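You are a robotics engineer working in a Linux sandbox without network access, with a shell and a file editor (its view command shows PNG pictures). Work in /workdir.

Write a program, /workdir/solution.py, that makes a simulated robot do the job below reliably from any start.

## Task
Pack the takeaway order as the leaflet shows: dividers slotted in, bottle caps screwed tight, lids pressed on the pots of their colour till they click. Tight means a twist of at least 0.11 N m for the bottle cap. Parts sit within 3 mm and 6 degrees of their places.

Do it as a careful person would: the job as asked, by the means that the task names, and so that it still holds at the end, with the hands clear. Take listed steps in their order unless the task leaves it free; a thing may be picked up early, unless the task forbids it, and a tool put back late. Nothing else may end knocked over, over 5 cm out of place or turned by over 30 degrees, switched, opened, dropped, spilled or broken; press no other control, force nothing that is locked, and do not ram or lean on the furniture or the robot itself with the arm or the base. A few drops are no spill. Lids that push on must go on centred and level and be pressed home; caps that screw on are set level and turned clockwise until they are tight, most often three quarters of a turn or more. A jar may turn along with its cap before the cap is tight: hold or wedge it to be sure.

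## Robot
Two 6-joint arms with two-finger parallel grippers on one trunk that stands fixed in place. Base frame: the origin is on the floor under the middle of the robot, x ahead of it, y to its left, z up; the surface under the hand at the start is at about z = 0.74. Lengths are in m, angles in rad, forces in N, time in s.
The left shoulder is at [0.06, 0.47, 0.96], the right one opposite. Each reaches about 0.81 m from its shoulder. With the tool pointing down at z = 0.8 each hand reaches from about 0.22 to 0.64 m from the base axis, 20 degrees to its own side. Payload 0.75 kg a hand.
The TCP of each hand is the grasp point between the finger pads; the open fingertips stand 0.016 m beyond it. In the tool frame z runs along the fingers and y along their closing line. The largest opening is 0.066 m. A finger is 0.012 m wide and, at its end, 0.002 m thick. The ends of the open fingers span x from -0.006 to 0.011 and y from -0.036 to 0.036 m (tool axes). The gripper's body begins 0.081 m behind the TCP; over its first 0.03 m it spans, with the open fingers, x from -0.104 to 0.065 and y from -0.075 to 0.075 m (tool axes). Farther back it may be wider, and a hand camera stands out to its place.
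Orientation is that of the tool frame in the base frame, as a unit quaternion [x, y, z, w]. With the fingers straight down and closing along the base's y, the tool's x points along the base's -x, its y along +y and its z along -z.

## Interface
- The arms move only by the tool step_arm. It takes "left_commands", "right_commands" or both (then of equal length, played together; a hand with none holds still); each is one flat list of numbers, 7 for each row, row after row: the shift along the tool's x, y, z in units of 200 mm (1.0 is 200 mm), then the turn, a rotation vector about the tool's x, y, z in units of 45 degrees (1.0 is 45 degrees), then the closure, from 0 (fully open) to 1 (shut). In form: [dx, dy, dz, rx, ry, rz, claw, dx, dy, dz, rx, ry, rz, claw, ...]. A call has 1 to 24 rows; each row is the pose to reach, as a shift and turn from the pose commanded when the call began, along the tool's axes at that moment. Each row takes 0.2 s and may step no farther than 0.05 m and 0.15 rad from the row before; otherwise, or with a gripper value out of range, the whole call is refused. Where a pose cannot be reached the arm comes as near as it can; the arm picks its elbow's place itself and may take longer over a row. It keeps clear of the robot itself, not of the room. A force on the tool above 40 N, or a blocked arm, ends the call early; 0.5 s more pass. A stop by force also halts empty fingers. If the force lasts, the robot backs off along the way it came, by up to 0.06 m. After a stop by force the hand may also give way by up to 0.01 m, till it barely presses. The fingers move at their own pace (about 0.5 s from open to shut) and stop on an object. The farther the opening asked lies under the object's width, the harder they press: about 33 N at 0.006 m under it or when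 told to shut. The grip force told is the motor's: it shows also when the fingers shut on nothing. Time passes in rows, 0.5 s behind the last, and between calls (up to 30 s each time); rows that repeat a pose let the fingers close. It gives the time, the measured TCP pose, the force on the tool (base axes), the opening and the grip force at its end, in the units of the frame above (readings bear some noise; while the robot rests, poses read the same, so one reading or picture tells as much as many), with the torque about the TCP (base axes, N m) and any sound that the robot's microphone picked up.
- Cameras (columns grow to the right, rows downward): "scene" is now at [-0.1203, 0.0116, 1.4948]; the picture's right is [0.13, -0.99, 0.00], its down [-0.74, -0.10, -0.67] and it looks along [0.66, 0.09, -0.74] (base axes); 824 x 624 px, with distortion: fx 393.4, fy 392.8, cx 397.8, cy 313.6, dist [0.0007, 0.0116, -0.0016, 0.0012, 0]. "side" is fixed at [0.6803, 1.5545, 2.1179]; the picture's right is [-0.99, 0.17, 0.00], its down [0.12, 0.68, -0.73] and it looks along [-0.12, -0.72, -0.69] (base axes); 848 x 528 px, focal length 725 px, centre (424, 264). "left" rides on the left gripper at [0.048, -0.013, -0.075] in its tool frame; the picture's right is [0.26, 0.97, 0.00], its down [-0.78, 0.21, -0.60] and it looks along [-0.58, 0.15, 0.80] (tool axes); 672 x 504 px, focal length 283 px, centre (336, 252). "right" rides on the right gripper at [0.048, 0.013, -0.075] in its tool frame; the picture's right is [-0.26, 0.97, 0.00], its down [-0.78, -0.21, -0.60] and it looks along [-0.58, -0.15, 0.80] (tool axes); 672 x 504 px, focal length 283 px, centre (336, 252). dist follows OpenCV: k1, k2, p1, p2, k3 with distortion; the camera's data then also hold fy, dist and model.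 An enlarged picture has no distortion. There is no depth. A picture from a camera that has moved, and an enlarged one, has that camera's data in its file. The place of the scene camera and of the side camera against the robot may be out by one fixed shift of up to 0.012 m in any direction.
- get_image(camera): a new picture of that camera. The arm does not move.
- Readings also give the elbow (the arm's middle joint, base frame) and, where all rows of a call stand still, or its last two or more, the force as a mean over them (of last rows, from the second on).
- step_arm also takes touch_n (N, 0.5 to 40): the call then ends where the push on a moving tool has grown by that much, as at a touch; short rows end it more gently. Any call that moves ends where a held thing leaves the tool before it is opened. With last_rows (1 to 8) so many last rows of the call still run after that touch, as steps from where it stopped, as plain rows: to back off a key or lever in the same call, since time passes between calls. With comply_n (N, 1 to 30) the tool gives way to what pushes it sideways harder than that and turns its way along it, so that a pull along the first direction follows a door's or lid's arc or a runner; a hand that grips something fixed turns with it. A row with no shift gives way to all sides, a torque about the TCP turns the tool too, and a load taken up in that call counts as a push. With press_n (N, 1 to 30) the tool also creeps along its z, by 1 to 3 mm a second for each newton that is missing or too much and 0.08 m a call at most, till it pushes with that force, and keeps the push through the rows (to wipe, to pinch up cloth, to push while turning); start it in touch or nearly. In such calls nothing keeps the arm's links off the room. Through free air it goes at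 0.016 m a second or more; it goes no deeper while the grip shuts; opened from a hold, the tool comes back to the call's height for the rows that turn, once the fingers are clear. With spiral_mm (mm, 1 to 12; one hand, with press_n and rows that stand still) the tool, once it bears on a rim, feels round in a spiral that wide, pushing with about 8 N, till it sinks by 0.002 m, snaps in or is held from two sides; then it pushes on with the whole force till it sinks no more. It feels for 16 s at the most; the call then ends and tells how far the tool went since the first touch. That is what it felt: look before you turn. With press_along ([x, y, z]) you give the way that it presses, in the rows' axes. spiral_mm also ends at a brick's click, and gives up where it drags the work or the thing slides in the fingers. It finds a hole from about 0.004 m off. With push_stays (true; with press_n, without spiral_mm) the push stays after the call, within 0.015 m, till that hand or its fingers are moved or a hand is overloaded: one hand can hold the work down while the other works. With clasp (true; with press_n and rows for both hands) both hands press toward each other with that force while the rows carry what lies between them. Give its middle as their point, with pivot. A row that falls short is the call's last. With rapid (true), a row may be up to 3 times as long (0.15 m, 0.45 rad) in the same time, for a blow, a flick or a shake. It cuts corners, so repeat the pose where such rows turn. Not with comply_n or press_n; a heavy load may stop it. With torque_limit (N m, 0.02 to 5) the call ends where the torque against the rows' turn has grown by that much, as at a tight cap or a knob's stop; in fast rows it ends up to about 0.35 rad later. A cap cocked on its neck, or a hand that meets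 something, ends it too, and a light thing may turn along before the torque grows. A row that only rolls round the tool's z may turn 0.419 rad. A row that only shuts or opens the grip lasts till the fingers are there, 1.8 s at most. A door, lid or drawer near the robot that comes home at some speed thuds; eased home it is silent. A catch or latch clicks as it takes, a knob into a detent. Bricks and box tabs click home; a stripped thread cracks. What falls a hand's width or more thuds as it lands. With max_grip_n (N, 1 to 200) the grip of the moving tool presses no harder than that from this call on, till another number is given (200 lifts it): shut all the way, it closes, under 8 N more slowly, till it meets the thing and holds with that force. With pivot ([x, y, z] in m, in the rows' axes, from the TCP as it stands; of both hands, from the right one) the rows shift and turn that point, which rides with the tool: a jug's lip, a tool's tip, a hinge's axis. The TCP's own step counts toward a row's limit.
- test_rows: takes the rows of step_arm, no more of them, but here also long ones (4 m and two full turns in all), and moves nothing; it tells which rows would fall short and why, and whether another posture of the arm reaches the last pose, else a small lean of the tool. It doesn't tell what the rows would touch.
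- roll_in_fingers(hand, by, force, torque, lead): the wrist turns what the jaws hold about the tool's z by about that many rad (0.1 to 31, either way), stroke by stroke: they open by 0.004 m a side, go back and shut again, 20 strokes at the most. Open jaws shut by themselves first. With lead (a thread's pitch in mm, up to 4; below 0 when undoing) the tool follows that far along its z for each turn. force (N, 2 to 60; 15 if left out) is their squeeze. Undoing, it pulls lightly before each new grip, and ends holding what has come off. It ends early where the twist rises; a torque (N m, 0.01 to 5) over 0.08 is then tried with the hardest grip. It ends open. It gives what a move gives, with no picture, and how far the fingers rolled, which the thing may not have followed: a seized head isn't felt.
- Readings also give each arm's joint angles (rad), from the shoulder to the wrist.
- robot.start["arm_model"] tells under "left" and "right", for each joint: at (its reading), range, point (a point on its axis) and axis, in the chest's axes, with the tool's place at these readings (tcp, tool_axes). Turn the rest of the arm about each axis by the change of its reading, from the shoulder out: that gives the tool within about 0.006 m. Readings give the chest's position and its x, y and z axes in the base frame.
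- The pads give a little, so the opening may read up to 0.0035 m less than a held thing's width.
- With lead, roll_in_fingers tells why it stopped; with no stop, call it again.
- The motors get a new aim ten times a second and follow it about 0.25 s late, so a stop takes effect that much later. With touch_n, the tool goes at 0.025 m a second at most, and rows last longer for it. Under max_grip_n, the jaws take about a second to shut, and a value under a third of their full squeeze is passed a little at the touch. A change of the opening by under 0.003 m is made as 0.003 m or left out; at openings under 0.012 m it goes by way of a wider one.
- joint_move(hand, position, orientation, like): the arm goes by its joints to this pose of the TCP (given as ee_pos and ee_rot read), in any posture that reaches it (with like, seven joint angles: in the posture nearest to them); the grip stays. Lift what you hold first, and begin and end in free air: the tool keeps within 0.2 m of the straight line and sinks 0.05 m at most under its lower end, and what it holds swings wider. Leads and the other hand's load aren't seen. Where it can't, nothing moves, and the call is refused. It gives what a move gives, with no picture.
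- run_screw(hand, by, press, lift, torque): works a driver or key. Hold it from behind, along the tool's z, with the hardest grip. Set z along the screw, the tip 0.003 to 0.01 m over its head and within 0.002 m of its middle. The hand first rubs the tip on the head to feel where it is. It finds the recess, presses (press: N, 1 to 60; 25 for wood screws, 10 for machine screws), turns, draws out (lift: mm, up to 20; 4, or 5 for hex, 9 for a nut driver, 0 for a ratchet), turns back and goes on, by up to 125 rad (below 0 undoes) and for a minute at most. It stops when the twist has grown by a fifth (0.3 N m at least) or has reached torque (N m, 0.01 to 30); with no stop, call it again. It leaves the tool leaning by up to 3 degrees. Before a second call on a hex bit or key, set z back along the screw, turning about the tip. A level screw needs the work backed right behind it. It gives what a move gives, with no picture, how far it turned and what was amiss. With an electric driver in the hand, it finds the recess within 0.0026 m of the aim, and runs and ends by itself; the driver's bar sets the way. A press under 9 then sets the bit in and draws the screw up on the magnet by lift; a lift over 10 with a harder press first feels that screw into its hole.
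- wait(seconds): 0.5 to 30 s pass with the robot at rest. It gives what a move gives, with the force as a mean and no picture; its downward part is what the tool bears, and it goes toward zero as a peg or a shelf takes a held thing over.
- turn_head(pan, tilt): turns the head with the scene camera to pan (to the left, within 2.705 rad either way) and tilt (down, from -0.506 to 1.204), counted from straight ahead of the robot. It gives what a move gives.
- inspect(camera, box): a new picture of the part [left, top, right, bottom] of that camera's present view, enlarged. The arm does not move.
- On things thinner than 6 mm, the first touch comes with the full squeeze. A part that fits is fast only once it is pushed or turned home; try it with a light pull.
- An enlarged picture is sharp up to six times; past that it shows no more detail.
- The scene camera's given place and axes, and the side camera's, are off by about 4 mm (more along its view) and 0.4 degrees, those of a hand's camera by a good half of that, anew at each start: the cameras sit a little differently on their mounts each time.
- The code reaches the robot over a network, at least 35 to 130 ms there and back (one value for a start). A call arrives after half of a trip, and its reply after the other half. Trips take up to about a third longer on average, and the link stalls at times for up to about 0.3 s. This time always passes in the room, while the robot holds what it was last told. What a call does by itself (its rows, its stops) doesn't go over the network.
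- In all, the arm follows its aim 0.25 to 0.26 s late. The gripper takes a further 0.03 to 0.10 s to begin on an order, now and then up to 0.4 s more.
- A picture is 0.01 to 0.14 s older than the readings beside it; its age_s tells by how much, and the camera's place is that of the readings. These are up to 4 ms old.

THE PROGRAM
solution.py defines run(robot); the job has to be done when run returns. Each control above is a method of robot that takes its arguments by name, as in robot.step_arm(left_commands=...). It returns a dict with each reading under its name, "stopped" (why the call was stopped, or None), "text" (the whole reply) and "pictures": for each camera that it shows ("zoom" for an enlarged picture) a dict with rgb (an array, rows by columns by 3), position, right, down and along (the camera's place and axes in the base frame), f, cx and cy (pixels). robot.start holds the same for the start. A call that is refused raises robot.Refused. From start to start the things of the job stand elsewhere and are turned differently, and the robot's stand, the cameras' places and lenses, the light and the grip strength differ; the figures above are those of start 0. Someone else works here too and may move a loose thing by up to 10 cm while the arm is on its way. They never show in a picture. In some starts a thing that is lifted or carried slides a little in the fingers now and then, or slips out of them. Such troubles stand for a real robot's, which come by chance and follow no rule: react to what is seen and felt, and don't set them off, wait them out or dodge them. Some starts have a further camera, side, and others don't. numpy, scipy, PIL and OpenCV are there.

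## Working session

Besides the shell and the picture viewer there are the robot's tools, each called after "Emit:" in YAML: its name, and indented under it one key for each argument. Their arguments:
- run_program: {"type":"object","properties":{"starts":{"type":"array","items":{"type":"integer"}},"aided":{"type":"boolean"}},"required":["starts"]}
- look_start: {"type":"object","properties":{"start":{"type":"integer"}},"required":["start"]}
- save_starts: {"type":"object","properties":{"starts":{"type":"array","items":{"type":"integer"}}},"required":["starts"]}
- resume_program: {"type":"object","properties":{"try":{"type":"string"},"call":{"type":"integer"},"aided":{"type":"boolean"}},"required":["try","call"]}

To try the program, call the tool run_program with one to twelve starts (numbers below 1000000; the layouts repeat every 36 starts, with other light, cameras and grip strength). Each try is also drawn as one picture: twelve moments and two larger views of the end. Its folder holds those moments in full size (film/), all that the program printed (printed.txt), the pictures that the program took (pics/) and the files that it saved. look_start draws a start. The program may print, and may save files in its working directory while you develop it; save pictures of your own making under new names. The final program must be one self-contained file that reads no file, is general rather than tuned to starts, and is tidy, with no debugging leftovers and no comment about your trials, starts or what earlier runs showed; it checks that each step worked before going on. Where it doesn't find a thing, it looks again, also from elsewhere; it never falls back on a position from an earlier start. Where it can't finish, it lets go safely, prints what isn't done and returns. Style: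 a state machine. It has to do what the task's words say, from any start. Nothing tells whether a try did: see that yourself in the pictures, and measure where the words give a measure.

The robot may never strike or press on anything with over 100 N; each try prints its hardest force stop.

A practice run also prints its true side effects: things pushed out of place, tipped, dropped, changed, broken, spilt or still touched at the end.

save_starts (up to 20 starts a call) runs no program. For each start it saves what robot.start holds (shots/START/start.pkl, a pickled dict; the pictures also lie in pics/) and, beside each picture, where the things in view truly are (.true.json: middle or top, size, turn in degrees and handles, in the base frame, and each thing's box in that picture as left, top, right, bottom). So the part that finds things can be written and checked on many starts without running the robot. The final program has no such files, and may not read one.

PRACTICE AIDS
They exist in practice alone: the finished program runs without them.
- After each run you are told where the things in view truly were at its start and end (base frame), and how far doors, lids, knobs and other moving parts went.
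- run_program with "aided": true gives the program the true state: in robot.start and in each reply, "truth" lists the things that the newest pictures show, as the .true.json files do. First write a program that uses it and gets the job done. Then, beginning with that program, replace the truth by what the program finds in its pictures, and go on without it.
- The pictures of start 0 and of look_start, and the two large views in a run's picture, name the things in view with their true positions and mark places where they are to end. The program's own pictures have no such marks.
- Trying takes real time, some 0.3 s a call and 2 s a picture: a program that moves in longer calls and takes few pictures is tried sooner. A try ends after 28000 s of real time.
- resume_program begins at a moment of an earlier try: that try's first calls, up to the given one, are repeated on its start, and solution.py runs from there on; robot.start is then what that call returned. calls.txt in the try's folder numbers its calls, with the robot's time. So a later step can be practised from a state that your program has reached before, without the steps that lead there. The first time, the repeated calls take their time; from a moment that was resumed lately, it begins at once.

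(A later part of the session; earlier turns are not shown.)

```bash
cd /workdir; cat src/75_order.py
```

```text
# ------------------------------------------------------------------------------------------------------- order

COLUMNS = (-65, 0, 65)
CAP_REST = 112.5 * MM           # of a loose cap's foot above the bottle's
CAP_SEAT = 108 * MM             # and of a tight one's
LID_REST = 45 * MM
RELAY_COST = 6.0
MOST_TRIES = 20                 # moves for one slot
OFFER = upright((0.36, 0, CRUISE + 0.01), np.pi / 2)        # where a divider goes from hand to hand
FAR_SIDE = Body(box((-400, 400), (-400, 0), (-200, 400)))


@dataclass(eq=False)
class Slot:
    """A place that the leaflet shows: in the carrier, or on the thing in the slot below."""
    kind: str
    place: np.ndarray
    below: 'Slot' = None
    thing: Thing = None
    fast: bool = False          # whether the cap is tight or the lid has clicked
    turned: float = 0.0
    stops: int = 0              # turns in a row that the cap has resisted, or presses that the lid has
    nudges: int = 0
    tries: int = 0

    @property
    def miss(self):
        """How far, and by what angle, the thing is off its place."""
        middle, M = self.thing.shape.body.middle, inv(self.place) @ self.thing.local
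        yaw = 0 if self.thing.shape.round else wrap(yaw_of(M), np.pi)
        return norm((carry(M, middle) - middle)[:2 if self.below else 3]), np.hypot(lean_of(M), yaw)

    @property
    def done(self):
        """The tolerance leaves a margin for what the cameras can't tell, and less of it after each correction."""
        if self.thing is None or self.below:
            return self.fast
        distance, angle = self.miss
        return distance < min(1.8 + 0.25 * self.nudges, 2.8) * MM and angle < 4.5 * DEG

    @property
    def askew(self):
        """Whether a loose cap or lid has to be set on again."""
        distance, angle = self.miss
        high = (self.thing.local - self.place)[2, 3] > 4 * MM
        return self.turned < np.pi and (distance > 2.5 * MM or angle > 6 * DEG or high or self.stops > 1)

    @property
    def due(self):
        return not self.done and self.tries < MOST_TRIES and (self.below is None or self.below.thing is not None)

    @property
    def lack(self):
        fault = 'is not in' if self.thing is None else 'is not fast' if self.below else 'is off its place'
        return f'a {self.kind} {fault}'

    def fill(self, thing):
        self.thing, thing.slot, self.turned, self.stops = thing, self, 0.0, 0

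    def fasten(self):
        """From now on the cap or lid is one with the thing below, which therefore stands right under it."""
        closure, vessel = self.thing, self.below.thing
        vessel.local = vessel.local @ shift(*closure.local[:2, 3])
        vessel.loosen(sigmas(1, 0, 0, 0))
        closure.reset(vessel, shift(z=CAP_SEAT if self.kind == 'cap' else LID_REST), np.zeros(6))
        self.fast = True

    def empty(self):
        self.thing.slot = None
        self.thing, self.fast = None, False


def leaflet_steps():
    """The leaflet's steps, each a list of slots that may be filled in any order."""
    def in_carrier(kind, x, y, yaw=0):
        return Slot(kind, upright((x * MM, y * MM, FLOOR), yaw * DEG))

    bottles = [in_carrier('bottle', x, 32.5) for x in COLUMNS]
    pots = [in_carrier(colour + ' pot', x, -32.5) for colour, x in zip(SAUCES, COLUMNS)]
    return [[in_carrier('long divider', 0, 0)],
            [in_carrier('short divider', x, 0, 90) for x in (-32.5, 32.5)],
            [in_carrier('toast', x, 0, 90) for x in (-117, 117)],
            bottles,
            [Slot('cap', shift(z=CAP_REST), bottle) for bottle in bottles],
            pots,
            [Slot(colour + ' lid', shift(z=LID_REST), pot) for colour, pot in zip(SAUCES, pots)]]


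class Purpose(Enum):
    BRING = auto()
    OFFER = auto()
    TIP = auto()
    NUDGE = auto()
    SCREW = auto()
    PRESS = auto()


@dataclass
class Move:
    """One arm takes one thing to a place, which is in the frame of `onto` or else on the table, or works on it."""
    cost: float
    thing: Thing = None
    arm: Arm = None
    grip: Grip = None
    grasp: np.ndarray = None    # the tool in the thing's frame
    pick_turn: float = 0.0      # of that frame about the thing's axis, where it stands
    set_turn: float = 0.0       # and where it is to go
    onto: Thing = None
    place: np.ndarray = None
    slot: Slot = None
    purpose: Purpose = Purpose.BRING
    span: float = 0.0           # by how much the hand can turn a cap

    @property
    def source(self):
        return level(self.thing.pose) @ spin(self.pick_turn)

    @property
    def target(self):
        return level(self.place if self.onto is None else self.onto.pose @ self.place) @ spin(self.set_turn)


def cheapest(moves):
    return min(moves, key=lambda move: move.cost, default=Move(np.inf))


def join(arm, thing, grip, picking, setting):
    """The cheapest move, from the costs of each grasp and turn at its two ends."""
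    cost, turns = grip.awkward + picking.min(1) + setting.min(1), turns_of(thing)
    k = cost.argmin()
    return Move(cost[k], thing, arm, grip, grip.grasps[k], turns[picking[k].argmin()], turns[setting[k].argmin()])


def detour(thing, legs, stances_there, place):
    """The first of some moves that meet at a place, with the cost of all. A leg is an arm, a grip and its other end's costs."""
    moves = [join(arm, thing, grip, other, there) for (arm, grip, other), there in zip(legs, stances_there)]
    return replace(moves[0], cost=RELAY_COST + sum(move.cost for move in moves), place=place)


def meeting(arm, thing, grip, M, border):
    """Stances at a thing that both hands hold; each hand keeps to its own side of a border in y."""
    wall = FAR_SIDE, upright([M[0, 3], border, M[2, 3]], FLIPS[int(arm.side < 0)])
    return stances(arm, thing, grip, M, grip.width + grip.spare, [wall], grip.rise)


class Planner:
    """Chooses moves from what the world holds at one moment. With some whim, it doesn't always choose the same."""

    def __init__(self, world, whim=0.0):
        self.world, self.whim = world, whim
        self.holder = next((arm for arm in world.arms if arm.held), None)
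        self.holding = self.holder and GRIPS[self.holder.held.kind].only(inv(self.holder.held.local))
        self.picking = functools.cache(self.picking)

    def picking(self, arm, thing, grip):
        if arm is self.holder or self.holder and norm(thing.position - OFFER[:3, 3]) > 0.03:
            return np.full((len(grip.grasps), 1), 0 if arm is self.holder else np.inf)
        if self.holder:
            hand = carry(self.holder.pose, np.concatenate([finger_points(self.holder.opening), palm_points(self.holder)]))
            cost = meeting(arm, thing, grip, level(thing.pose), arm.side * ((arm.side * hand[:, 1]).max() + 4 * MM))
        else:
            opening = grip.width + (grip.slack if thing.slot and not thing.slot.below else grip.spare)
            cost = stances(arm, thing, grip, level(thing.pose), opening, self.world.obstacles(thing), grip.rise)
        return cost + self.whim * self.world.rng.random(cost.shape)

    def first_leg(self, arm, thing):
        grip = self.holding if arm is self.holder else GRIPS[thing.kind]
        return arm, grip, self.picking(arm, thing, grip)

    def setting(self, thing, M, arm, grip, obstacles=None):
        obstacles = self.world.obstacles(thing) if obstacles is None else obstacles
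        return stances(arm, thing, grip, level(M), grip.width + grip.slack, obstacles, 0.05)

    def free_things(self, kind):
        if self.holder:
            return [self.holder.held]
        return [thing for thing in self.world.things if thing.kind == kind and thing.known and not thing.slot]

    def next_move(self, slot):
        onto = slot.below.thing if slot.below else self.world.carrier
        if slot.thing is None or self.holder:
            move = self.fill(slot, onto.pose @ slot.place)
            if move.place is not None:
                return move
        elif slot.below is None or slot.askew:
            closed = self.world.closures(slot.thing)
            grip = GRIPS[slot.kind] if not closed else BY_CAP if slot.kind == 'bottle' else BY_LID
            move = replace(self.on_the_spot(slot.thing, grip), purpose=Purpose.BRING if slot.below else Purpose.NUDGE)
        elif slot.kind == 'cap':
            move = cheapest(self.stroke(arm, slot.thing) for arm in self.world.arms)
        else:
            move = replace(self.on_the_spot(slot.thing, THUMB), purpose=Purpose.PRESS)
        if slot.thing and move.thing and not self.holder:
            turned = yaw_of(move.source) - yaw_of(onto.pose @ slot.place)
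            move.set_turn = turned if slot.thing.shape.round else np.pi * np.round(turned / np.pi)
        return replace(move, onto=onto, place=slot.place, slot=slot)

    def on_the_spot(self, thing, grip):
        pickings = {arm: self.picking(arm, thing, grip) for arm in self.world.arms}
        return cheapest(join(arm, thing, grip, cost, cost) for arm, cost in pickings.items())

    def stroke(self, arm, cap):
        """The grasp from which an arm can turn a cap far clockwise with little effort."""
        cost, count = self.picking(arm, cap, TWIST), len(HEADINGS)
        along = cost[:, (np.arange(count)[:, None] - np.arange(count)) % count]
        steps = np.arange(count)
        effort = np.cumsum(np.where(along < 12, along, np.inf), -1) / (steps + 1) + TWIST.awkward[:, None, None]
        effort = np.where(steps >= 4, 0.5 * effort + count / np.maximum(steps, 1), np.inf)
        k, first, length = np.unravel_index(effort.argmin(), effort.shape)
        return Move(effort.min(), cap, arm, TWIST, TWIST.grasps[k], HEADINGS[first], purpose=Purpose.SCREW,
                    span=HEADINGS[length])

    def fill(self, slot, M):
        """The best first move towards filling a slot, whose pose is M."""
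        things = self.free_things(slot.kind)
        setting = functools.cache(lambda arm, grip: self.setting(things[0], M, arm, grip))
        best = cheapest(join(arm, thing, grip, picking, setting(arm, grip)) for thing in things
                        for arm, grip, picking in [self.first_leg(arm, thing) for arm in self.world.arms])
        if things and best.cost > RELAY_COST + 4:
            last_legs = [(arm, GRIPS[slot.kind], setting(arm, GRIPS[slot.kind])) for arm in self.world.arms]
            pass_on = self.offer if 'divider' in slot.kind else self.relay
            best = cheapest([best] + [pass_on(thing, last_legs) for thing in things])
        if np.isinf(best.cost) and slot.kind == 'toast' and not self.holder:
            best = cheapest(replace(self.on_the_spot(thing, TIPPING), purpose=Purpose.TIP, place=thing.pose)
                            for thing in things)
        return best

    def offer(self, thing, last_legs):
        """A move that holds the thing out to the other hand."""
        ways = zip([self.first_leg(arm, thing) for arm in self.world.arms], last_legs[::-1])
        moves = [detour(thing, legs, [meeting(arm, thing, grip, OFFER, border) for arm, grip, _ in legs], OFFER)
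                 for legs in ways for border in np.array([-40, -25, -10, 0, 10, 25, 40]) * MM]
        return replace(cheapest(moves), purpose=Purpose.OFFER)

    def relay(self, thing, last_legs=()):
        """A move to a free spot on the table, from which another grasp can take the thing on."""
        first_legs = [self.first_leg(arm, thing) for arm in self.world.arms]
        legs = [min(choice, key=lambda leg: (leg[1].awkward + leg[2].min(1)).min())
                for choice in (first_legs, last_legs) if choice]
        spots, obstacles = self.free_spots(thing), self.world.obstacles(thing)
        turned = spots[:, None, None] @ spin(HEADINGS[::4] if thing.shape.round else FLIPS)[:, None]
        bound = sum((reach_cost(arm, turned @ grip.grasps, 0.05).min(1) + grip.awkward + other.min(1)).min(1)
                    for arm, grip, other in legs)
        best = Move(np.inf)
        for k in np.argsort(bound)[:20]:
            if bound[k] + RELAY_COST < best.cost:
                there = [stances(arm, thing, grip, spots[k], grip.width + grip.spare, obstacles, grip.rise)
                         for arm, grip, _ in legs]
                best = cheapest([best, detour(thing, legs, there, spots[k])])
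        return best

    def free_spots(self, thing):
        """Poses on the table with room round them."""
        x, y = np.meshgrid(*[np.arange(a, b, 0.02) for a, b in zip(TABLE_LOW, TABLE_HIGH)])
        yaws = np.zeros(1) if thing.shape.round else np.arange(6) * np.pi / 6
        spots = upright(np.c_[x.ravel(), y.ravel(), np.full(x.size, TABLE)][:, None], yaws).reshape(-1, 4, 4)
        spots = spots[self.world.on_table(carry(spots, thing.shape.body.corners * [0.6, 1, 1])).all(1)]
        return spots[clearance(spots, thing.shape.skin, self.world.obstacles(thing)) > 0.01]
```

```bash
cd /workdir; cat src/80_job.py | head -280
```

```text
# --------------------------------------------------------------------------------------------------------- job

TABLE_VIEWS = [box((200, 800), (-600, 820), (740, 860))] + [box((200, 800), ys, (740, 800))
                                                            for ys in ((-220, 380), (-620, -100), (260, 840))]
CARRIER_VIEW = box((-140, 140), (-70, 70), (0, 90))
IN_HAND = np.array([1, 0.5, 1, 15, 25, 10]) * MM
BLOCKED = 12.0          # N
PITCH = 3 * MM
TIGHT = 0.11            # N m
STOPS = 3               # times in a row that a tight cap has to resist that twist
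MOST_TROUBLES = 40


class State(Enum):
    SURVEY = auto()
    SEARCH = auto()
    ARRANGE = auto()
    CHOOSE = auto()
    APPROACH = auto()
    GRIP = auto()
    CARRY = auto()
    SET = auto()
    SCREW = auto()
    PRESS = auto()
    RELEASE = auto()
    CHECK = auto()
    RECOVER = auto()
    REVIEW = auto()
    GIVE_UP = auto()
    REPORT = auto()
    DONE = auto()


def watching(target, at):
    """A pose of the tool from which the hand's camera has a target in view, clear of the fingers."""
    d = np.subtract(target, at)
    return pose(pointing(np.arctan2(d[1], d[0]), np.arctan2(np.hypot(*d[:2]), -d[2]) - 22 * DEG), at)


class Job:
    """The state machine. Each state is the method of its name, which returns the next state."""

    def __init__(self, robot):
        self.world = World(robot)
        self.steps = leaflet_steps()
        self.slots = list(itertools.chain(*self.steps))
        self.state = State.SURVEY
        self.move = None
        self.parked = set()
        self.arranged = self.reviewed = False
        self.troubles = self.streak = 0     # in all, and since the last move that went well

    def run(self):
        while self.state is not State.DONE:
            self.step()

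    def step(self):
        try:
            self.state = getattr(self, self.state.name.lower())()
        except (Trouble, self.world.robot.Refused, np.linalg.LinAlgError) as trouble:
            print(f'{self.state.name.lower()}: {trouble}')
            self.troubles, self.streak = self.troubles + 1, self.streak + 1
            self.state = (State.REPORT if self.state is State.GIVE_UP else
                          State.GIVE_UP if self.troubles > MOST_TROUBLES else State.RECOVER)

    # ---- motion

    def follow(self, arm, joints):
        self.parked.discard(arm)
        reply = arm.follow(joints)
        if reply['stopped']:
            raise Trouble(reply['stopped'])
        if arm.held and not arm.grips:
            raise Trouble(f'the {arm.held.kind} has left the fingers')

    def go(self, arm, path):
        self.follow(arm, arm.joints_for(np.array(resample([arm.pose, *path], 0.036, 0.12, ease=True))))

    def travel(self, arm, goal):
        """Takes the tool, over everything, to above a goal."""
        load = carry(arm.held.local, arm.held.shape.skin) if arm.held else np.zeros((0, 3))
        path = find_path(arm, goal, load, self.world.obstacles() + self.other(arm).bodies())
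        if path is None:
            raise Trouble('there is no free way')
        if path[0, 2, 3] > arm.pose[2, 3] + 8 * MM:
            self.go(arm, path[:1])
        self.go(arm, path[1:])

    def park(self, arm):
        """Takes a hand out of the way, to its own side. What it holds stays upright."""
        if arm in self.parked:
            return
        if arm.held:
            x, y, _ = arm.held.position - arm.base.position
            aside = upright([0.42, 0.47 * arm.side, CRUISE + 0.02], yaw_of(arm.held.pose) - np.arctan2(y, x))
            self.travel(arm, aside @ inv(arm.held.local))
        else:
            self.travel(arm, watching([0.43, 0.08, 0.76], [0.25, 0.48 * arm.side, 1.1]))
        self.parked.add(arm)

    def other(self, arm):
        return self.world.arms[arm is self.world.arms[0]]

    def reach(self, arm, frame, goal, speed=0.03):
        """Moves a frame that is fixed in the tool straight to a goal, at so much a row."""
        far = norm((arm.pose @ frame - goal)[:3, 3]) > 2 * speed
        self.follow(arm, arm.joints_for(np.array(resample([arm.pose, goal @ inv(frame)], speed, 0.1, ease=far))))

    def settle(self, arm, frame, goal, tolerance, slack):
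        """Brings such a frame to a goal, within a tolerance along the goal's x and y, and a slack in height."""
        for _ in range(6):
            miss = carry(inv(goal), (arm.pose @ frame)[:3, 3])
            fix = arm.wrist_fix(frame, goal)
            near = abs(miss[2]) < slack and np.abs(fix - arm.reading).max() < 0.03
            if near and np.all(np.abs(miss[:2]) < tolerance) and lean_of(inv(goal) @ arm.pose @ frame) < 1.2 * DEG:
                return
            if near and lean_of(inv(goal) @ arm.pose_at(fix) @ frame) < 1 * DEG:
                self.follow(arm, [fix])
            else:
                self.reach(arm, frame, goal, 0.012)

    # ---- looking

    def look_over(self, views):
        """Takes some pictures, each given by camera and region. Returns the things that showed in any of them."""
        seen = set()
        for camera, region in views:
            self.world.look(camera, region)
            seen |= {thing for thing in self.world.things if thing.fit and thing.fit.good}
        return seen

    def carrier_views(self, arms):
        region = carry(self.world.carrier.pose, CARRIER_VIEW)
        return [(self.world.scene, region)] + [(arm.camera, region) for arm in arms if not arm.held]

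    def sight(self, within):
        """Makes sure with the hand's camera that the thing still stands about where it was."""
        thing, planned = self.move.thing, self.move.thing.position
        seen = self.look_over([(self.move.arm.camera, None)])
        if not thing.known or thing not in seen or norm(thing.position - planned) > within:
            raise Trouble(f'the {thing.kind} is not where it was')

    def watch(self, closely=True):
        """Looks at the held thing over its place; a divider is edge on to its own hand, so also from elsewhere."""
        move, world, planned = self.move, self.world, self.move.target
        views = self.carrier_views([self.other(move.arm)]) if closely and 'divider' in move.thing.kind else []
        seen = self.look_over(views + [(move.arm.camera, None)])
        if move.onto and (not move.onto.known or norm((move.target - planned)[:3, 3]) > 15 * MM):
            raise Trouble(f'the {move.onto.kind} is not where it was')
        if closely and move.thing not in seen:
            raise Trouble(f'the {move.thing.kind} does not show in the fingers')
        if closely and move.onto and not seen & {world.carrier, *world.riders(world.carrier)}:
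            raise Trouble(f'the {move.onto.kind} does not show')

    # ---- handling

    def take(self):
        """Lowers the open fingers round the thing, with a last look on the way, and closes them."""
        move = self.move
        arm, thing, grip, frame = move.arm, move.thing, move.grip, inv(move.grasp)
        room = np.array([4, np.clip((arm.opening / MM - grip.width) / 2 - 2.5, 1, 3)]) * MM
        above = shift(z=max(self.world.top(thing) - grip.height * MM, 0) + 7 * MM)
        self.reach(arm, frame, above @ move.source, 0.012)
        self.sight(4 * MM)
        self.settle(arm, frame, above @ move.source, room, 4 * MM)
        self.settle(arm, frame, move.source, np.array([2, 1.2]) * MM, 2 * MM)
        arm.grip(0, max_grip_n=grip.force)
        if not max(grip.width - 5, 0.5) < arm.opening / MM < grip.width + (25 if move.purpose is Purpose.TIP else 3):
            raise Trouble(f'the fingers have missed the {thing.kind}')

    def let_go(self, arm, grip):
        arm.lag = np.clip(arm.lag, -FRICTION, FRICTION)
        arm.grip(max(grip.width * MM, arm.opening) + grip.slack * MM)
        arm.held = None
        self.go(arm, [shift(z=grip.rise) @ arm.pose])

    def gates(self):
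        return np.array(self.move.grip.gates if self.move.slot else ()).reshape(-1, 3) * MM

    def height(self):
        return (self.move.thing.pose - self.move.target)[2, 3]

    def sink(self, to, below):
        """Lowers the held thing towards a height, leaning on it a little if need be. Tells whether it got below another."""
        move = self.move
        for extra in (0, 2 * MM, 4 * MM):
            self.reach(move.arm, move.thing.local, shift(z=to - extra) @ move.target, 0.006)
            if self.height() < below or move.arm.force[2] > BLOCKED:
                break
        return self.height() < below

    def line_up(self, height, tolerance, slack):
        move = self.move
        self.settle(move.arm, move.thing.local, shift(z=height) @ move.target, tolerance, slack)

    def enter(self, gate, *tolerance):
        """Lines the held thing up just above an opening and lowers it through; where it catches, once more from there."""
        self.line_up(gate + 6 * MM, tolerance, 3 * MM)
        if self.sink(gate - 6 * MM, gate - 3 * MM):
            return True
        self.line_up(self.height(), tolerance, 3 * MM)
        return self.sink(gate - 6 * MM, gate - 3 * MM)

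    def land(self):
        """Takes the held thing down to its place. What nothing guides is lined up once more as it all but touches."""
        move, kind = self.move, self.move.thing.kind
        if move.slot and (move.slot.below or kind == 'long divider'):
            return 'lid' in kind or self.sink(-1 * MM, 2 * MM)
        self.line_up(4 * MM, 2.5 * MM, 2 * MM)
        if kind == 'short divider' or not move.slot:
            return self.sink(-1 * MM, 1.5 * MM)
        if not self.sink(1.2 * MM, 2.5 * MM):
            return False
        self.line_up(self.height(), 0.6 * MM, 2 * MM)
        return True

    def rewatch(self):
        """A thing that has caught may have shifted in the fingers, and the carrier on the table."""
        self.world.carrier.loosen(sigmas(1.5, 0, 0, 0.7))
        self.move.thing.loosen(0.5 * SLIDE)
        self.watch()

    def seat(self):
        """Takes the move's thing to be at its goal."""
        move, thing = self.move, self.move.thing
        if move.slot:
            thing.reset(move.onto, move.place @ spin(move.set_turn), move.grip.play)
            move.slot.fill(thing)
        else:
            thing.attach(None)
            thing.loosen(sigmas(1, 1.5, 1.5, 1))

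    def clicked(self):
        return 'lid' in self.move.thing.kind and any(word in self.world.sounds for word in ('snap', 'click'))

    def expect_fallen(self, thing):
        """A thing that has slipped out is expected in the place below the hand, if there is one, or else on the table."""
        move, spot = self.move, thing.position
        thing.parent.held = None
        if move.slot and move.thing is thing and norm((move.target[:3, 3] - spot)[:2]) < 0.02:
            self.seat()
        elif thing.origin[0] is self.world.rack and norm((carry(self.world.rack.pose, thing.origin[1][:3, 3]) - spot)[:2]) < 0.02:
            thing.reset(*thing.origin, move.grip.play)
        else:
            self.world.lose(thing)

    # ---- states

    def survey(self):
        """Looks over the table with the hands out of the way. A thing in trouble that doesn't show is given up as lost."""
        world, thing = self.world, self.move and self.move.thing
        for arm in sorted(world.arms, key=lambda arm: arm.held is not None):
            self.park(arm)
        seen = self.look_over([(world.scene, region) for region in TABLE_VIEWS] + [(arm.camera, None) for arm in world.arms])
        if thing and thing.known and thing not in seen:
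            region, absent = carry(thing.pose, thing.shape.body.corners * 2), False
            for camera in world.cameras:
                seen |= self.look_over([(camera, region)])
                absent |= world.gone(thing)
            if absent and thing not in seen and not thing.carried_by:
                world.lose(thing)
        return State.SEARCH if world.missing() else State.ARRANGE

    def search(self):
        """Looks for what is missing with the hands' cameras, from several places above the table."""
        world = self.world
        for arm in world.arms:
            for x, y, ahead in ((0.3, 0.6, 0.12), (0.36, 0.42, 0.25), (0.28, 0.28, 0.08), (0.33, 0.14, 0.22)):
                if world.missing() and not arm.held:
                    self.travel(arm, watching([x + ahead, (1.4 * y - 0.2) * arm.side, TABLE], [x, y * arm.side, 1.03]))
                    self.look_over([(arm.camera, None), (world.scene, TABLE_VIEWS[2 + (arm.side > 0)])])
            self.park(arm)
        if not world.carrier.known:
            raise Trouble('the carrier is nowhere to be seen')
        return State.ARRANGE

    def arrange(self):
        """Either long side of the carrier may be its back: takes the one that leaves the hands more room."""
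```

```bash
cd /workdir; cat src/80_job.py | tail -n +281
```

```text
        if self.arranged:
            return State.CHOOSE
        world, planner = self.world, Planner(self.world)
        costs = []
        for flip in FLIPS:
            obstacles, cost = [(PLATFORM, np.eye(4)), (world.carrier.shape.body, world.carrier.pose)], 0.0
            for slot in self.slots:
                M = world.carrier.pose @ spin(flip) @ (slot.below.place if slot.below else np.eye(4)) @ slot.place
                thing, grip = next(t for t in world.things if t.kind == slot.kind), GRIPS[slot.kind]
                cost += min(100, *[(grip.awkward + planner.setting(thing, M, arm, grip, obstacles).min(1)).min()
                                   for arm in world.arms]) * (3 if slot.kind == 'cap' else 1)
                obstacles.append((thing.shape.body, M))
            costs.append(cost)
        for slot in self.slots:
            if not slot.below:
                slot.place = spin(FLIPS[np.argmin(costs)]) @ slot.place
        self.arranged = True
        return State.CHOOSE

    def due(self, held):
        """The slots to work on: those for what is in a hand, else what is begun, else those of the leaflet's present step."""
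        if held:
            return [slot for slot in self.slots if slot.due and slot.kind == held.kind and slot.thing in (None, held)]
        for step in [[slot for slot in self.slots if slot.below and slot.thing]] + self.steps:
            slots = [slot for slot in step if slot.due]
            if slots:
                return [slot for slot in slots if slot.thing][:1] or slots
        return []

    def choose(self):
        """Of the slots that are due, the one that is hardest to fill comes first."""
        planner = Planner(self.world, min(2.0 * self.streak, 6))
        held = planner.holder and planner.holder.held
        moves = {slot: planner.next_move(slot) for slot in self.due(held)}
        if not moves and not held:
            return State.REPORT if self.reviewed else State.REVIEW
        slot = max(moves, key=lambda slot: (np.isfinite(moves[slot].cost), moves[slot].cost), default=None)
        self.move = moves[slot] if slot else planner.relay(held)
        self.reviewed = False
        if slot:
            slot.tries += 1 if np.isfinite(self.move.cost) else 5
        if np.isinf(self.move.cost):
            self.move = None
            raise Trouble(f'no hand can get at the {(slot or held).kind}')
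        return State.CARRY if self.move.arm.held else State.APPROACH

    def approach(self):
        move = self.move
        arm, grip = move.arm, move.grip
        if not self.other(arm).held:
            self.park(self.other(arm))
        arm.set_opening((grip.width + (grip.slack if move.purpose is Purpose.NUDGE else grip.spare)) * MM)
        self.travel(arm, shift(z=grip.rise) @ move.source @ move.grasp)
        for _ in range(3):
            self.sight(15 * MM)
            hover = shift(z=grip.rise) @ move.source
            if norm((arm.pose @ inv(move.grasp) - hover)[:3, 3]) < 8 * MM:
                break
            self.reach(arm, inv(move.grasp), hover, 0.015)
        return {Purpose.SCREW: State.SCREW, Purpose.PRESS: State.PRESS}.get(move.purpose, State.GRIP)

    def grip(self):
        move, world = self.move, self.world
        arm, thing, giver = move.arm, move.thing, move.thing.carried_by
        self.take()
        off = to_twist(move.grasp @ inv(arm.pose) @ move.source)
        for rider in world.riders(thing):
            rider.local = spin(-move.pick_turn) @ rider.local
        thing.origin = thing.parent, thing.local
        thing.reset(arm, inv(move.grasp) @ from_twist(off * [1, 0, 1, 0, 1, 0]), IN_HAND)
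        arm.held, world.sounds = thing, ''
        if move.purpose is Purpose.NUDGE:
            move.slot.nudges += 1
            world.look(arm.camera)
            return State.SET
        if giver:
            self.let_go(giver, move.grip)
            self.park(giver)
        else:
            self.go(arm, [shift(z=0.03) @ arm.pose])
        if move.purpose is Purpose.TIP:
            self.align(move)
            return State.CHOOSE
        world.look(arm.camera)
        return State.CARRY

    def align(self, move):
        """A toast that is gripped aslant tips towards the hand: finds out how far."""
        arm, thing = move.arm, move.thing
        tilt = np.arctan2(move.grasp[2, 1], abs(move.grasp[1, 1])) * np.sign(move.grasp[1, 1])
        pads = shift(z=move.grip.height * MM)
        thing.reset(arm, thing.local @ pads @ pose(turn(0, 0.8 * tilt)) @ inv(pads), sigmas(4, 4, 5, 2))
        thing.loosen(np.array([0, 0.02, 0, 0.3, 0, 0]) * abs(tilt))
        self.look_over([(arm.camera, None), (self.world.scene, carry(thing.pose, 2 * thing.shape.body.corners)), (arm.camera, None)])

    def carry(self):
        move = self.move
        arm, thing = move.arm, move.thing
        hover = shift(z=self.gates()[:, 0].max(initial=0) + 10 * MM)
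        self.park(self.other(arm))
        self.travel(arm, hover @ move.target @ inv(thing.local))
        if move.purpose is Purpose.OFFER:
            self.reach(arm, thing.local, move.target, 0.015)
            self.look_over([(camera, carry(thing.pose, 1.5 * thing.shape.body.corners))
                            for camera in (self.world.scene, self.other(arm).camera)])
            return State.CHOOSE
        self.watch(closely=False)
        for _ in range(3):
            self.reach(arm, thing.local, hover @ move.target, 0.015)
            self.watch()
            if norm((thing.pose - hover @ move.target)[:3, 3]) < 5 * MM:
                break
        return State.SET

    def set(self):
        """Takes the thing down through every opening to its place. Where it catches, it goes back up and looks again."""
        move, gates = self.move, self.gates()
        arm, thing = move.arm, move.thing
        for _ in range(4):
            if all(self.enter(*gate) for gate in gates[gates[:, 0] < self.height()]) and self.land():
                return State.RELEASE
            self.rewatch()
            passed = gates[gates[:, 0] > self.height() - 6 * MM, 0]
            self.reach(arm, thing.local, shift(z=max([self.height(), *passed[-1:]]) + 8 * MM) @ move.target)
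            self.rewatch()
        raise Trouble(f'the {thing.kind} does not go in')

    def screw(self):
        """One stroke. The hand bears down so that the bottle stays put; a cap that keeps resisting the twist is tight."""
        move = self.move
        arm, slot = move.arm, move.slot
        self.take()
        axis = self.world.carrier.pose @ slot.below.place
        start = upright(axis[:3, 3], yaw_of(move.source))
        push, turned = Push(arm, inv(move.grasp)), 0.0
        while turned < move.span - 20 * DEG and slot.stops < STOPS:
            force = np.interp(slot.turned / (2 * np.pi), [0.9, 1.2, 2, 3], [12, 19, 19, 24])
            push.build(start @ spin(-turned), force)
            angles = np.arange(turned, min(turned + 61 * DEG, move.span + 0.01), 7.5 * DEG)
            reply = push.step(shift(z=-PITCH * angles / (2 * np.pi)) @ start @ spin(-angles), force, torque_limit=TIGHT)
            more = wrap(yaw_of(start) - yaw_of(arm.pose @ push.frame) - turned)
            turned, slot.turned = turned + more, slot.turned + more
            slot.stops = slot.stops + 1 if reply['stopped'] else 0
            if not reply['stopped']:
                arm.slacken(arm.lag * [1, 1, 1, 1, 1, 0])
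        arm.slacken(np.zeros(6))
        return State.RELEASE

    def press(self):
        """Presses on the lid's middle with the shut fingers, ever harder, till it clicks."""
        move = self.move
        arm, frame = move.arm, inv(move.grasp)
        self.settle(arm, frame, shift(z=4 * MM) @ move.source, 1.5 * MM, 2 * MM)
        self.reach(arm, frame, shift(z=-2 * MM) @ move.source, 0.006)
        push, spot = Push(arm, frame), arm.pose @ frame
        for force in range(6, 31, 3):
            if self.clicked() or push.step(np.array([spot, spot]), force)['stopped']:
                break
        arm.slacken(np.zeros(6))
        return State.RELEASE

    def release(self):
        move = self.move
        if move.arm.held:
            self.seat()
        self.let_go(move.arm, move.grip)
        return State.CHECK

    def check(self):
        """Looks at what the hand has left, and at what it may have disturbed."""
        move, world = self.move, self.world
        if move.slot:
            world.carrier.loosen(sigmas(2, 0, 0, 1))
            for thing in world.riders(world.carrier):
                near = thing is move.thing or move.thing.rides_on(thing)
                thing.loosen(GRIPS[thing.kind].play * (0.6 if near else 0.15) * (not thing.fast))
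        seen = self.look_over([(move.arm.camera, None)])
        if move.thing not in seen:
            raise Trouble(f'the {move.thing.kind} does not show where it was left')
        if move.purpose is Purpose.SCREW and move.slot.stops == STOPS:
            move.slot.stops -= 1
            if move.thing.local[2, 3] > (CAP_REST + CAP_SEAT) / 2:
                raise Trouble('the cap resists before it is down')
            move.slot.fasten()
        elif move.slot and self.clicked():
            move.slot.fasten()
        elif move.purpose is Purpose.PRESS:
            move.slot.stops += 1
            raise Trouble(f'the {move.thing.kind} has not clicked')
        self.streak = 0
        return State.CHOOSE

    def recover(self):
        """Stops pushing, opens hands that carry nothing, and doubts the poses of the things that were in play."""
        move, world = self.move, self.world
        for arm in world.arms:
            if arm not in self.parked:
                arm.slacken(np.zeros(6))
            if arm.held and not arm.grips:
                self.expect_fallen(arm.held)
            if not arm.held and arm not in self.parked:
                arm.grip(arm.opening + 9 * MM)
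        if move:
            roots = {thing.root for thing in (move.thing, move.onto) if thing and not thing.carried_by}
            for thing in roots:
                thing.loosen(ON_TABLE * FLAT)
            if move.thing not in roots and not move.thing.fast:
                move.thing.loosen(2 * (SLIDE if move.thing.carried_by else GRIPS[move.thing.kind].play))
        return State.SURVEY

    def review(self):
        """With the hands clear, measures every part afresh."""
        world = self.world
        for arm in world.arms:
            self.park(arm)
        world.carrier.loosen(sigmas(2, 0, 0, 1))
        for thing in world.riders(world.carrier):
            thing.loosen(0.5 * GRIPS[thing.kind].play * (not thing.fast))
        self.look_over(self.carrier_views(world.arms))
        self.reviewed = True
        return State.CHOOSE

    def give_up(self):
        """Lowers what a hand holds till it touches something, lets go of it and takes the hands away."""
        for arm in self.world.arms:
            if arm.held:
                down = shift(z=TABLE - 3 * MM - arm.held.position[2]) @ arm.pose
                arm.follow(arm.joints_for(np.array(resample([arm.pose, down], 0.01, 0.1))), touch_n=12)
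                self.let_go(arm, GRIPS[arm.held.kind])
        for arm in self.world.arms:
            self.park(arm)
        return State.REPORT

    def report(self):
        undone = [slot.lack for slot in self.slots if not slot.done]
        print('Not done: ' + '; '.join(undone) + '.' if undone else 'The order is packed.')
        return State.DONE


def run(robot):
    Job(robot).run()
```

```bash
cd /workdir; cat src/60_world.py
```

```text
# ------------------------------------------------------------------------------------------------------- world

INVENTORY = (['carrier', 'leaflet', 'rack', 'long divider'] + 2 * ['short divider'] + 3 * ['bottle']
             + [c + part for part in (' pot', ' lid') for c in SAUCES] + 2 * ['toast'] + 3 * ['cap'])
ON_TABLE = sigmas(7, 0.4, 0.3, 6)
FLAT = np.array([1, 1, 0, 0, 0, 1])                 # the ways in which a standing thing can move
SLIDE = np.array([5, 0.3, 4, 10, 90, 10]) * MM      # of a thing in the fingers
SHOVE = sigmas(3, 1.5, 1.5, 2)                      # of one that has been touched
RACK_SLOTS = [shift(0, y, 7 * MM) for y in (0.04, 0.0, -0.04)]
YAWS = {'leaflet': (-24, 25, 4), 'rack': (-180, 180, 9)}        # at which these are looked for, in degrees
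TABLE_LOW, TABLE_HIGH = np.array([0.17, -0.62]), np.array([0.86, 0.85])


def given_pose(picture):
    u, _, v = np.linalg.svd(np.stack([picture['right'], picture['down'], picture['along']], 1))
    return pose(u @ v, picture['position'])


def on_the_table(M):
    return upright([*M[:2, 3], TABLE], yaw_of(M))


class World:
    """What is known of the robot and the things, and the looking that keeps it up to date."""

    def __init__(self, robot):
        self.robot = robot
        self.rng = np.random.default_rng(0)
        self.belief = Filter()
        self.arms = [Arm(self, name) for name in SIDES]
        pictures = robot.start['pictures']
        self.scene = Camera(self.belief, 'scene', given_pose(pictures['scene']), sigmas(8, 10, 0.5, 0.5))
        self.cameras = [self.scene] + [arm.camera for arm in self.arms]
        for camera in self.cameras:
            camera.lens = View(pictures[camera.name], np.ones(3))
            camera.lens.rgb = None
            camera.grey = np.full(3, 128.0)
        self.things = [Thing(self.belief, kind) for kind in INVENTORY]
        self.carrier, self.leaflet, self.rack = self.things[:3]
        self.leaflet.local = spin(-np.pi / 2)
        for divider, slot in zip(self.things[3:6], RACK_SLOTS):
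            divider.reset(self.rack, slot, sigmas(1, 0.4, 1, 0.5))
            divider.found = True
        self.table = np.array([[0.29, -0.25], [0.29, 0.25]])
        self.sounds = ''
        self.read(robot.start)

    def read(self, reply):
        self.sounds += reply.get('heard', '')
        for arm in self.arms:
            arm.read(reply)

    def photograph(self, camera, around=None):
        """A new picture, enlarged to the part that shows some points if they are given."""
        if around is None:
            reply = self.robot.get_image(camera=camera.name)
        else:
            lens = camera.lens
            pixels = lens.project(carry(inv(camera.pose), around))
            low, high = np.clip(pixels.min(0), 0, lens.size), np.clip(pixels.max(0), 0, lens.size)
            size = lens.size * np.clip(((high - low + 12) / lens.size).max(), 1 / 5, 0.98)
            low = np.clip((low + high - size) / 2, 0, lens.size - size)
            reply = self.robot.inspect(camera=camera.name, box=[int(round(v)) for v in (*low, *(low + size))])
        self.sounds += reply.get('heard', '')
        return reply['pictures'][camera.name if around is None else 'zoom']

    def bodies(self, camera):
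        """Everything that may stand in the way of a view: body, pose and the thing that it is, if any."""
        robot = [(PLATFORM, np.eye(4))] + [(body, M) for arm in self.arms for body, M in arm.bodies()
                                           if body is not arm.palm or camera is not arm.camera]
        return [(*part, None) for part in robot] + [(t.shape.body, t.pose, t) for t in self.things if t.known]

    def obstacles(self, *but):
        standing = [t for t in self.things if t.known and not t.carried_by
                    and not any(t is other or t.rides_on(other) for other in but)]
        return [(PLATFORM, np.eye(4))] + [(t.shape.body, t.pose) for t in standing]

    def on_table(self, points):
        """Whether points lie over that part of the table which is spanned by the things that have stood on it."""
        feet = [carry(t.pose, t.shape.body.corners)[:, :2] for t in self.things if t.known and t.parent is None]
        feet = np.concatenate(feet + [self.table])
        hull = ConvexHull(feet)
        self.table = feet[hull.vertices]
        return np.all(points[..., :2] @ hull.equations[:, :2].T + hull.equations[:, 2] < 0, -1)

    def member(self, camera, thing, company, bodies):
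        """A thing as one of a company that moves with its first, and the bodies that may hide it or blend with it."""
        C, M, shape = camera.pose, thing.pose, thing.shape
        ray = carry(M, shape.body.middle) - C[:3, 3]
        wide = np.arcsin(min(1, (shape.body.radius + 0.03) / norm(ray)))
        screens = []
        for body, B, other in bodies:
            towards = carry(B, body.middle) - C[:3, 3]
            apart = np.arccos(np.clip(ray @ towards / norm(ray) / norm(towards), -1, 1))
            near = norm(towards) < body.radius or apart < wide + np.arcsin(body.radius / norm(towards))
            if near and other is not thing:
                alike = other is not None and other.shape.colour in ALIKE[shape.colour]
                screens.append((body, inv(B) @ C, alike, inv(B) @ M if other in company else None))
        return shape, inv(company[0].pose) @ M, screens

    def group(self, camera, company):
        bodies = self.bodies(camera)
        return [self.member(camera, thing, company, bodies) for thing in company]

    def riders(self, thing):
        return [other for other in self.things if other.rides_on(thing)]

    def closures(self, thing):
        return [other for other in self.things if other.parent is thing and other.fast]

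    def top(self, thing):
        """The height of a thing with what rides on it."""
        return max(carry(inv(thing.pose) @ t.pose, t.shape.body.high)[2] for t in [thing, *self.riders(thing)])

    def missing(self):
        return [thing for thing in self.things if not thing.known]

    def fit(self, view, camera, thing, riders=(), jump=np.zeros(6)):
        group = self.group(camera, [thing, *riders])
        return fit_group(view, group, inv(camera.pose) @ thing.pose, thing.doubt(camera) + np.diag(jump ** 2), self.rng)

    def table_grey(self, camera, picture):
        view, C = View(picture, np.full(3, 128.0)), camera.pose
        pixels = np.stack(np.meshgrid(*[np.arange(8, n - 8, 12) for n in view.size]), -1).reshape(-1, 2)
        rays = np.c_[(pixels - view.centre) / view.f, np.ones(len(pixels))] @ C[:3, :3].T
        spots = C[:2, 3] + rays[:, :2] * (TABLE - C[2, 3]) / np.minimum(rays[:, 2:], -1e-3)
        free = ~view.covered([(body, inv(C) @ B) for body, B, *_ in self.bodies(camera)], 6)[pixels[:, 1], pixels[:, 0]]
        colours = view.rgb[pixels[:, 1], pixels[:, 0]]
        tint = np.abs(colours / (colours.mean(1, keepdims=True) + 1) - camera.grey / camera.grey.mean()).max(1)
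        bare = free & (tint < 0.14) & np.all((spots > [0.27, -0.4]) & (spots < [0.8, 0.62]), 1)
        if bare.sum() > 40:
            camera.grey = np.median(colours[bare], 0)
        return camera.grey

    def absorb(self, A, fit, floor):
        self.belief.update(A, *fit.damped(floor))

    def measure(self, view, camera, thing):
        """Fits a thing near where it is expected, or else a little farther off. Only a good fit counts."""
        closures, held = self.closures(thing), isinstance(thing.parent, Arm)
        blur = (0.15 + 400 / view.f) * norm(thing.position - camera.position)
        floor = thing.shape.vagueness * sigmas(0.15 + 0.8 * blur, 0.3 + 0.8 * blur, 0.25, 0.1)
        fit = self.fit(view, camera, thing, closures, SLIDE * held)
        if fit and held:
            doubt = thing.doubt(camera)
            if fit.good and fit.evidence(floor, doubt + np.diag(SLIDE ** 2)) > fit.evidence(floor, doubt) + 2:
                thing.loosen(SLIDE)
        elif fit and fit.share < 0.65 and fit.expected >= 35:
            jump = SHOVE * (1 if thing.parent else FLAT)
            wide = self.fit(view, camera, thing, closures, jump)
            if wide and wide.beats(fit):
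                fit = wide
                thing.loosen(jump)
        if fit and fit.good:
            self.absorb(thing.sensitivity_from(camera), fit, floor)
        for member in (thing, *closures):
            member.fit = fit

    def gone(self, thing):
        """Whether the latest picture lacks most edges of a thing and of what rides on it."""
        fits = [t.fit for t in [thing, *self.riders(thing)] if t.fit and not t.fast]
        expected = sum(fit.expected for fit in fits)
        return expected >= 30 and sum(fit.matched for fit in fits) < 0.35 * expected

    def lose(self, thing):
        """Gives a thing up as missing from wherever it was."""
        if thing.slot:
            thing.slot.empty()
        thing.attach(None)
        thing.found = False

    def measure_fingers(self, view, arm):
        for s, shape in FINGER_SHAPES.items():
            M = inv(arm.camera.local) @ shift(y=s * arm.opening / 2)
            A = np.zeros((6, len(self.belief.cov)))
            A[:, arm.camera.span] = -adjoint(inv(M))
            fit = fit_group(view, [(shape, np.eye(4), [])], M, A @ self.belief.cov @ A.T, self.rng)
            if fit and fit.good:
                self.absorb(A, fit, sigmas(0.15, 0.2, 0.15, 0.15))

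    def lock(self, view, arm, things):
        """Roughly finds a hand camera's pose from all standing things at once, so that no single one misleads it."""
        camera, anchor = arm.camera, things[0]
        group, M = self.group(camera, things), inv(camera.pose) @ anchor.pose
        fit = fit_group(view, group, M, anchor.doubt(camera), self.rng)
        if fit and fit.share < 0.55:
            kept = self.belief.cov.copy()
            self.belief.loosen(arm.drift, 2 * JOINT_DRIFT)
            wide = fit_group(view, group, M, anchor.doubt(camera), self.rng)
            if wide.share > fit.share + 0.15:
                fit = wide
            else:
                self.belief.cov = kept
        if fit and fit.share > 0.4:
            self.absorb(anchor.sensitivity_from(camera), fit, sigmas(1.5, 1.5, 0.4, 0.4))
        return fit is None or fit.share > 0.4 or Edges(view, group, M).spread(anchor.doubt(camera)) < 2.5

    def look(self, camera, around=None):
        """Takes a picture, brings every thing in it up to date and searches it for those that are missing."""
        picture = self.photograph(camera, around)
        view = View(picture, self.table_grey(camera, picture))
        arm = camera.parent
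        if arm and around is None and not arm.held:
            self.measure_fingers(view, arm)
        for thing in self.things:
            thing.fit = None
        known = [t for t in self.things if t.known and t is not self.leaflet]
        standing = [t for t in known if not t.carried_by]
        if arm and standing and not self.lock(view, arm, standing):
            return view
        for thing in known:
            if not thing.fast:
                self.measure(view, camera, thing)
        for thing in known:
            if thing.parent is None and self.gone(thing):
                self.lose(thing)
        for thing in self.things:
            if not thing.found:
                self.search(view, camera, thing)
        return view

    def search(self, view, camera, thing):
        """Tries its last place and the likeliest few others on the table for a missing thing and what rides on it."""
        to_camera, riders = inv(camera.pose), self.riders(thing)
        coloured = [thing] + [rider for rider in riders if rider.shape.colour != 'board']
        probes = np.concatenate([carry(inv(thing.pose) @ t.pose, t.shape.probes) for t in coloured])
        scale = view.f / norm(carry(to_camera, [0.45, camera.position[1], TABLE]))
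        verdict = np.int8(np.any([view.shows(colour, scale) for colour in {t.shape.colour for t in coloured}], 0))
        verdict[(verdict == 0) & (view.shows('table', scale) if riders else True)] = -1
        verdict[view.covered([(body, to_camera @ B) for body, B, *_ in self.bodies(camera)], 2)] = 0
        match = functools.partial(colour_match, view, probes, thing.shape.halo, verdict=verdict)
        tried = [on_the_table(thing.pose)]
        for M in self.proposals(view, to_camera, thing, verdict, match):
            if all(norm((M - other)[:3, 3]) > 0.02 or abs(wrap(yaw_of(M) - yaw_of(other))) > 0.3 for other in tried):
                tried.append(M)
            if len(tried) > (10 if thing is self.rack else 5):
                break
        thing.found, best = True, None
        for M in tried:
            thing.reset(None, M, ON_TABLE)
            fit = self.fit(view, camera, thing, riders)
            if fit and fit.good and fit.matched >= 20 and (best is None or fit.merit > best[0]):
                speaks_for, against = match(to_camera @ M @ from_twist(fit.twist))
                if against < 0.3 * speaks_for:
                    best = fit.merit, M @ from_twist(fit.twist)
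            if best and best[0] > 0.75 and not riders:
                break
        thing.found = best is not None
        thing.reset(None, on_the_table(best[1]) if best else tried[0], ON_TABLE)
        if best:
            thing.fit = self.fit(view, camera, thing, riders)
            if thing.fit and thing is not self.leaflet:
                thing.loosen(sigmas(50, 0, 0, 0))
                self.absorb(thing.sensitivity_from(camera), thing.fit, sigmas(0.8, 0.8, 0.4, 0.3))

    def proposals(self, view, to_camera, thing, verdict, match):
        """Poses on the table at which the picture has a thing's colour, the likeliest first."""
        shape = thing.shape
        step = np.clip(shape.body.radius / 8, 5 * MM, 10 * MM)
        x, y = np.meshgrid(*[np.arange(a, b, step) for a, b in zip(TABLE_LOW, TABLE_HIGH)])
        spots = np.c_[x.ravel(), y.ravel(), np.full(x.size, TABLE)]
        facing = yaw_of(thing.pose)
        seen = carry(to_camera, spots + turn(2, facing) @ shape.probes.mean(0))
        size = int(np.clip(view.f * shape.size[:2].min() / 2 / np.median(norm(seen, axis=1)), 3, 99))
        density = cv2.blur(np.float32(verdict > 0), (size, size))
        spots = spots[view.look_up(density, seen) > 0.2]
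        for other in self.things:
            if other.known:
                spots = spots[other.shape.body.distance(carry(inv(other.pose), spots + [0, 0, 2 * MM])) > 0.01]
        yaws = facing + np.arange(*YAWS.get(thing.kind, (1,) if shape.round else (-90, 90, 9))) * DEG
        poses = upright(spots[:, None], yaws).reshape(-1, 4, 4)
        merit = []
        for part in np.array_split(poses, 1 + len(poses) // 4000):
            speaks_for, against = match(to_camera @ part)
            merit.append(np.where((speaks_for > 0.3) & (against < 0.5 * speaks_for), speaks_for - against, 0))
        merit = np.concatenate(merit)
        order = np.argsort(-merit)[:1500]
        return poses[order[merit[order] > 0]]
```

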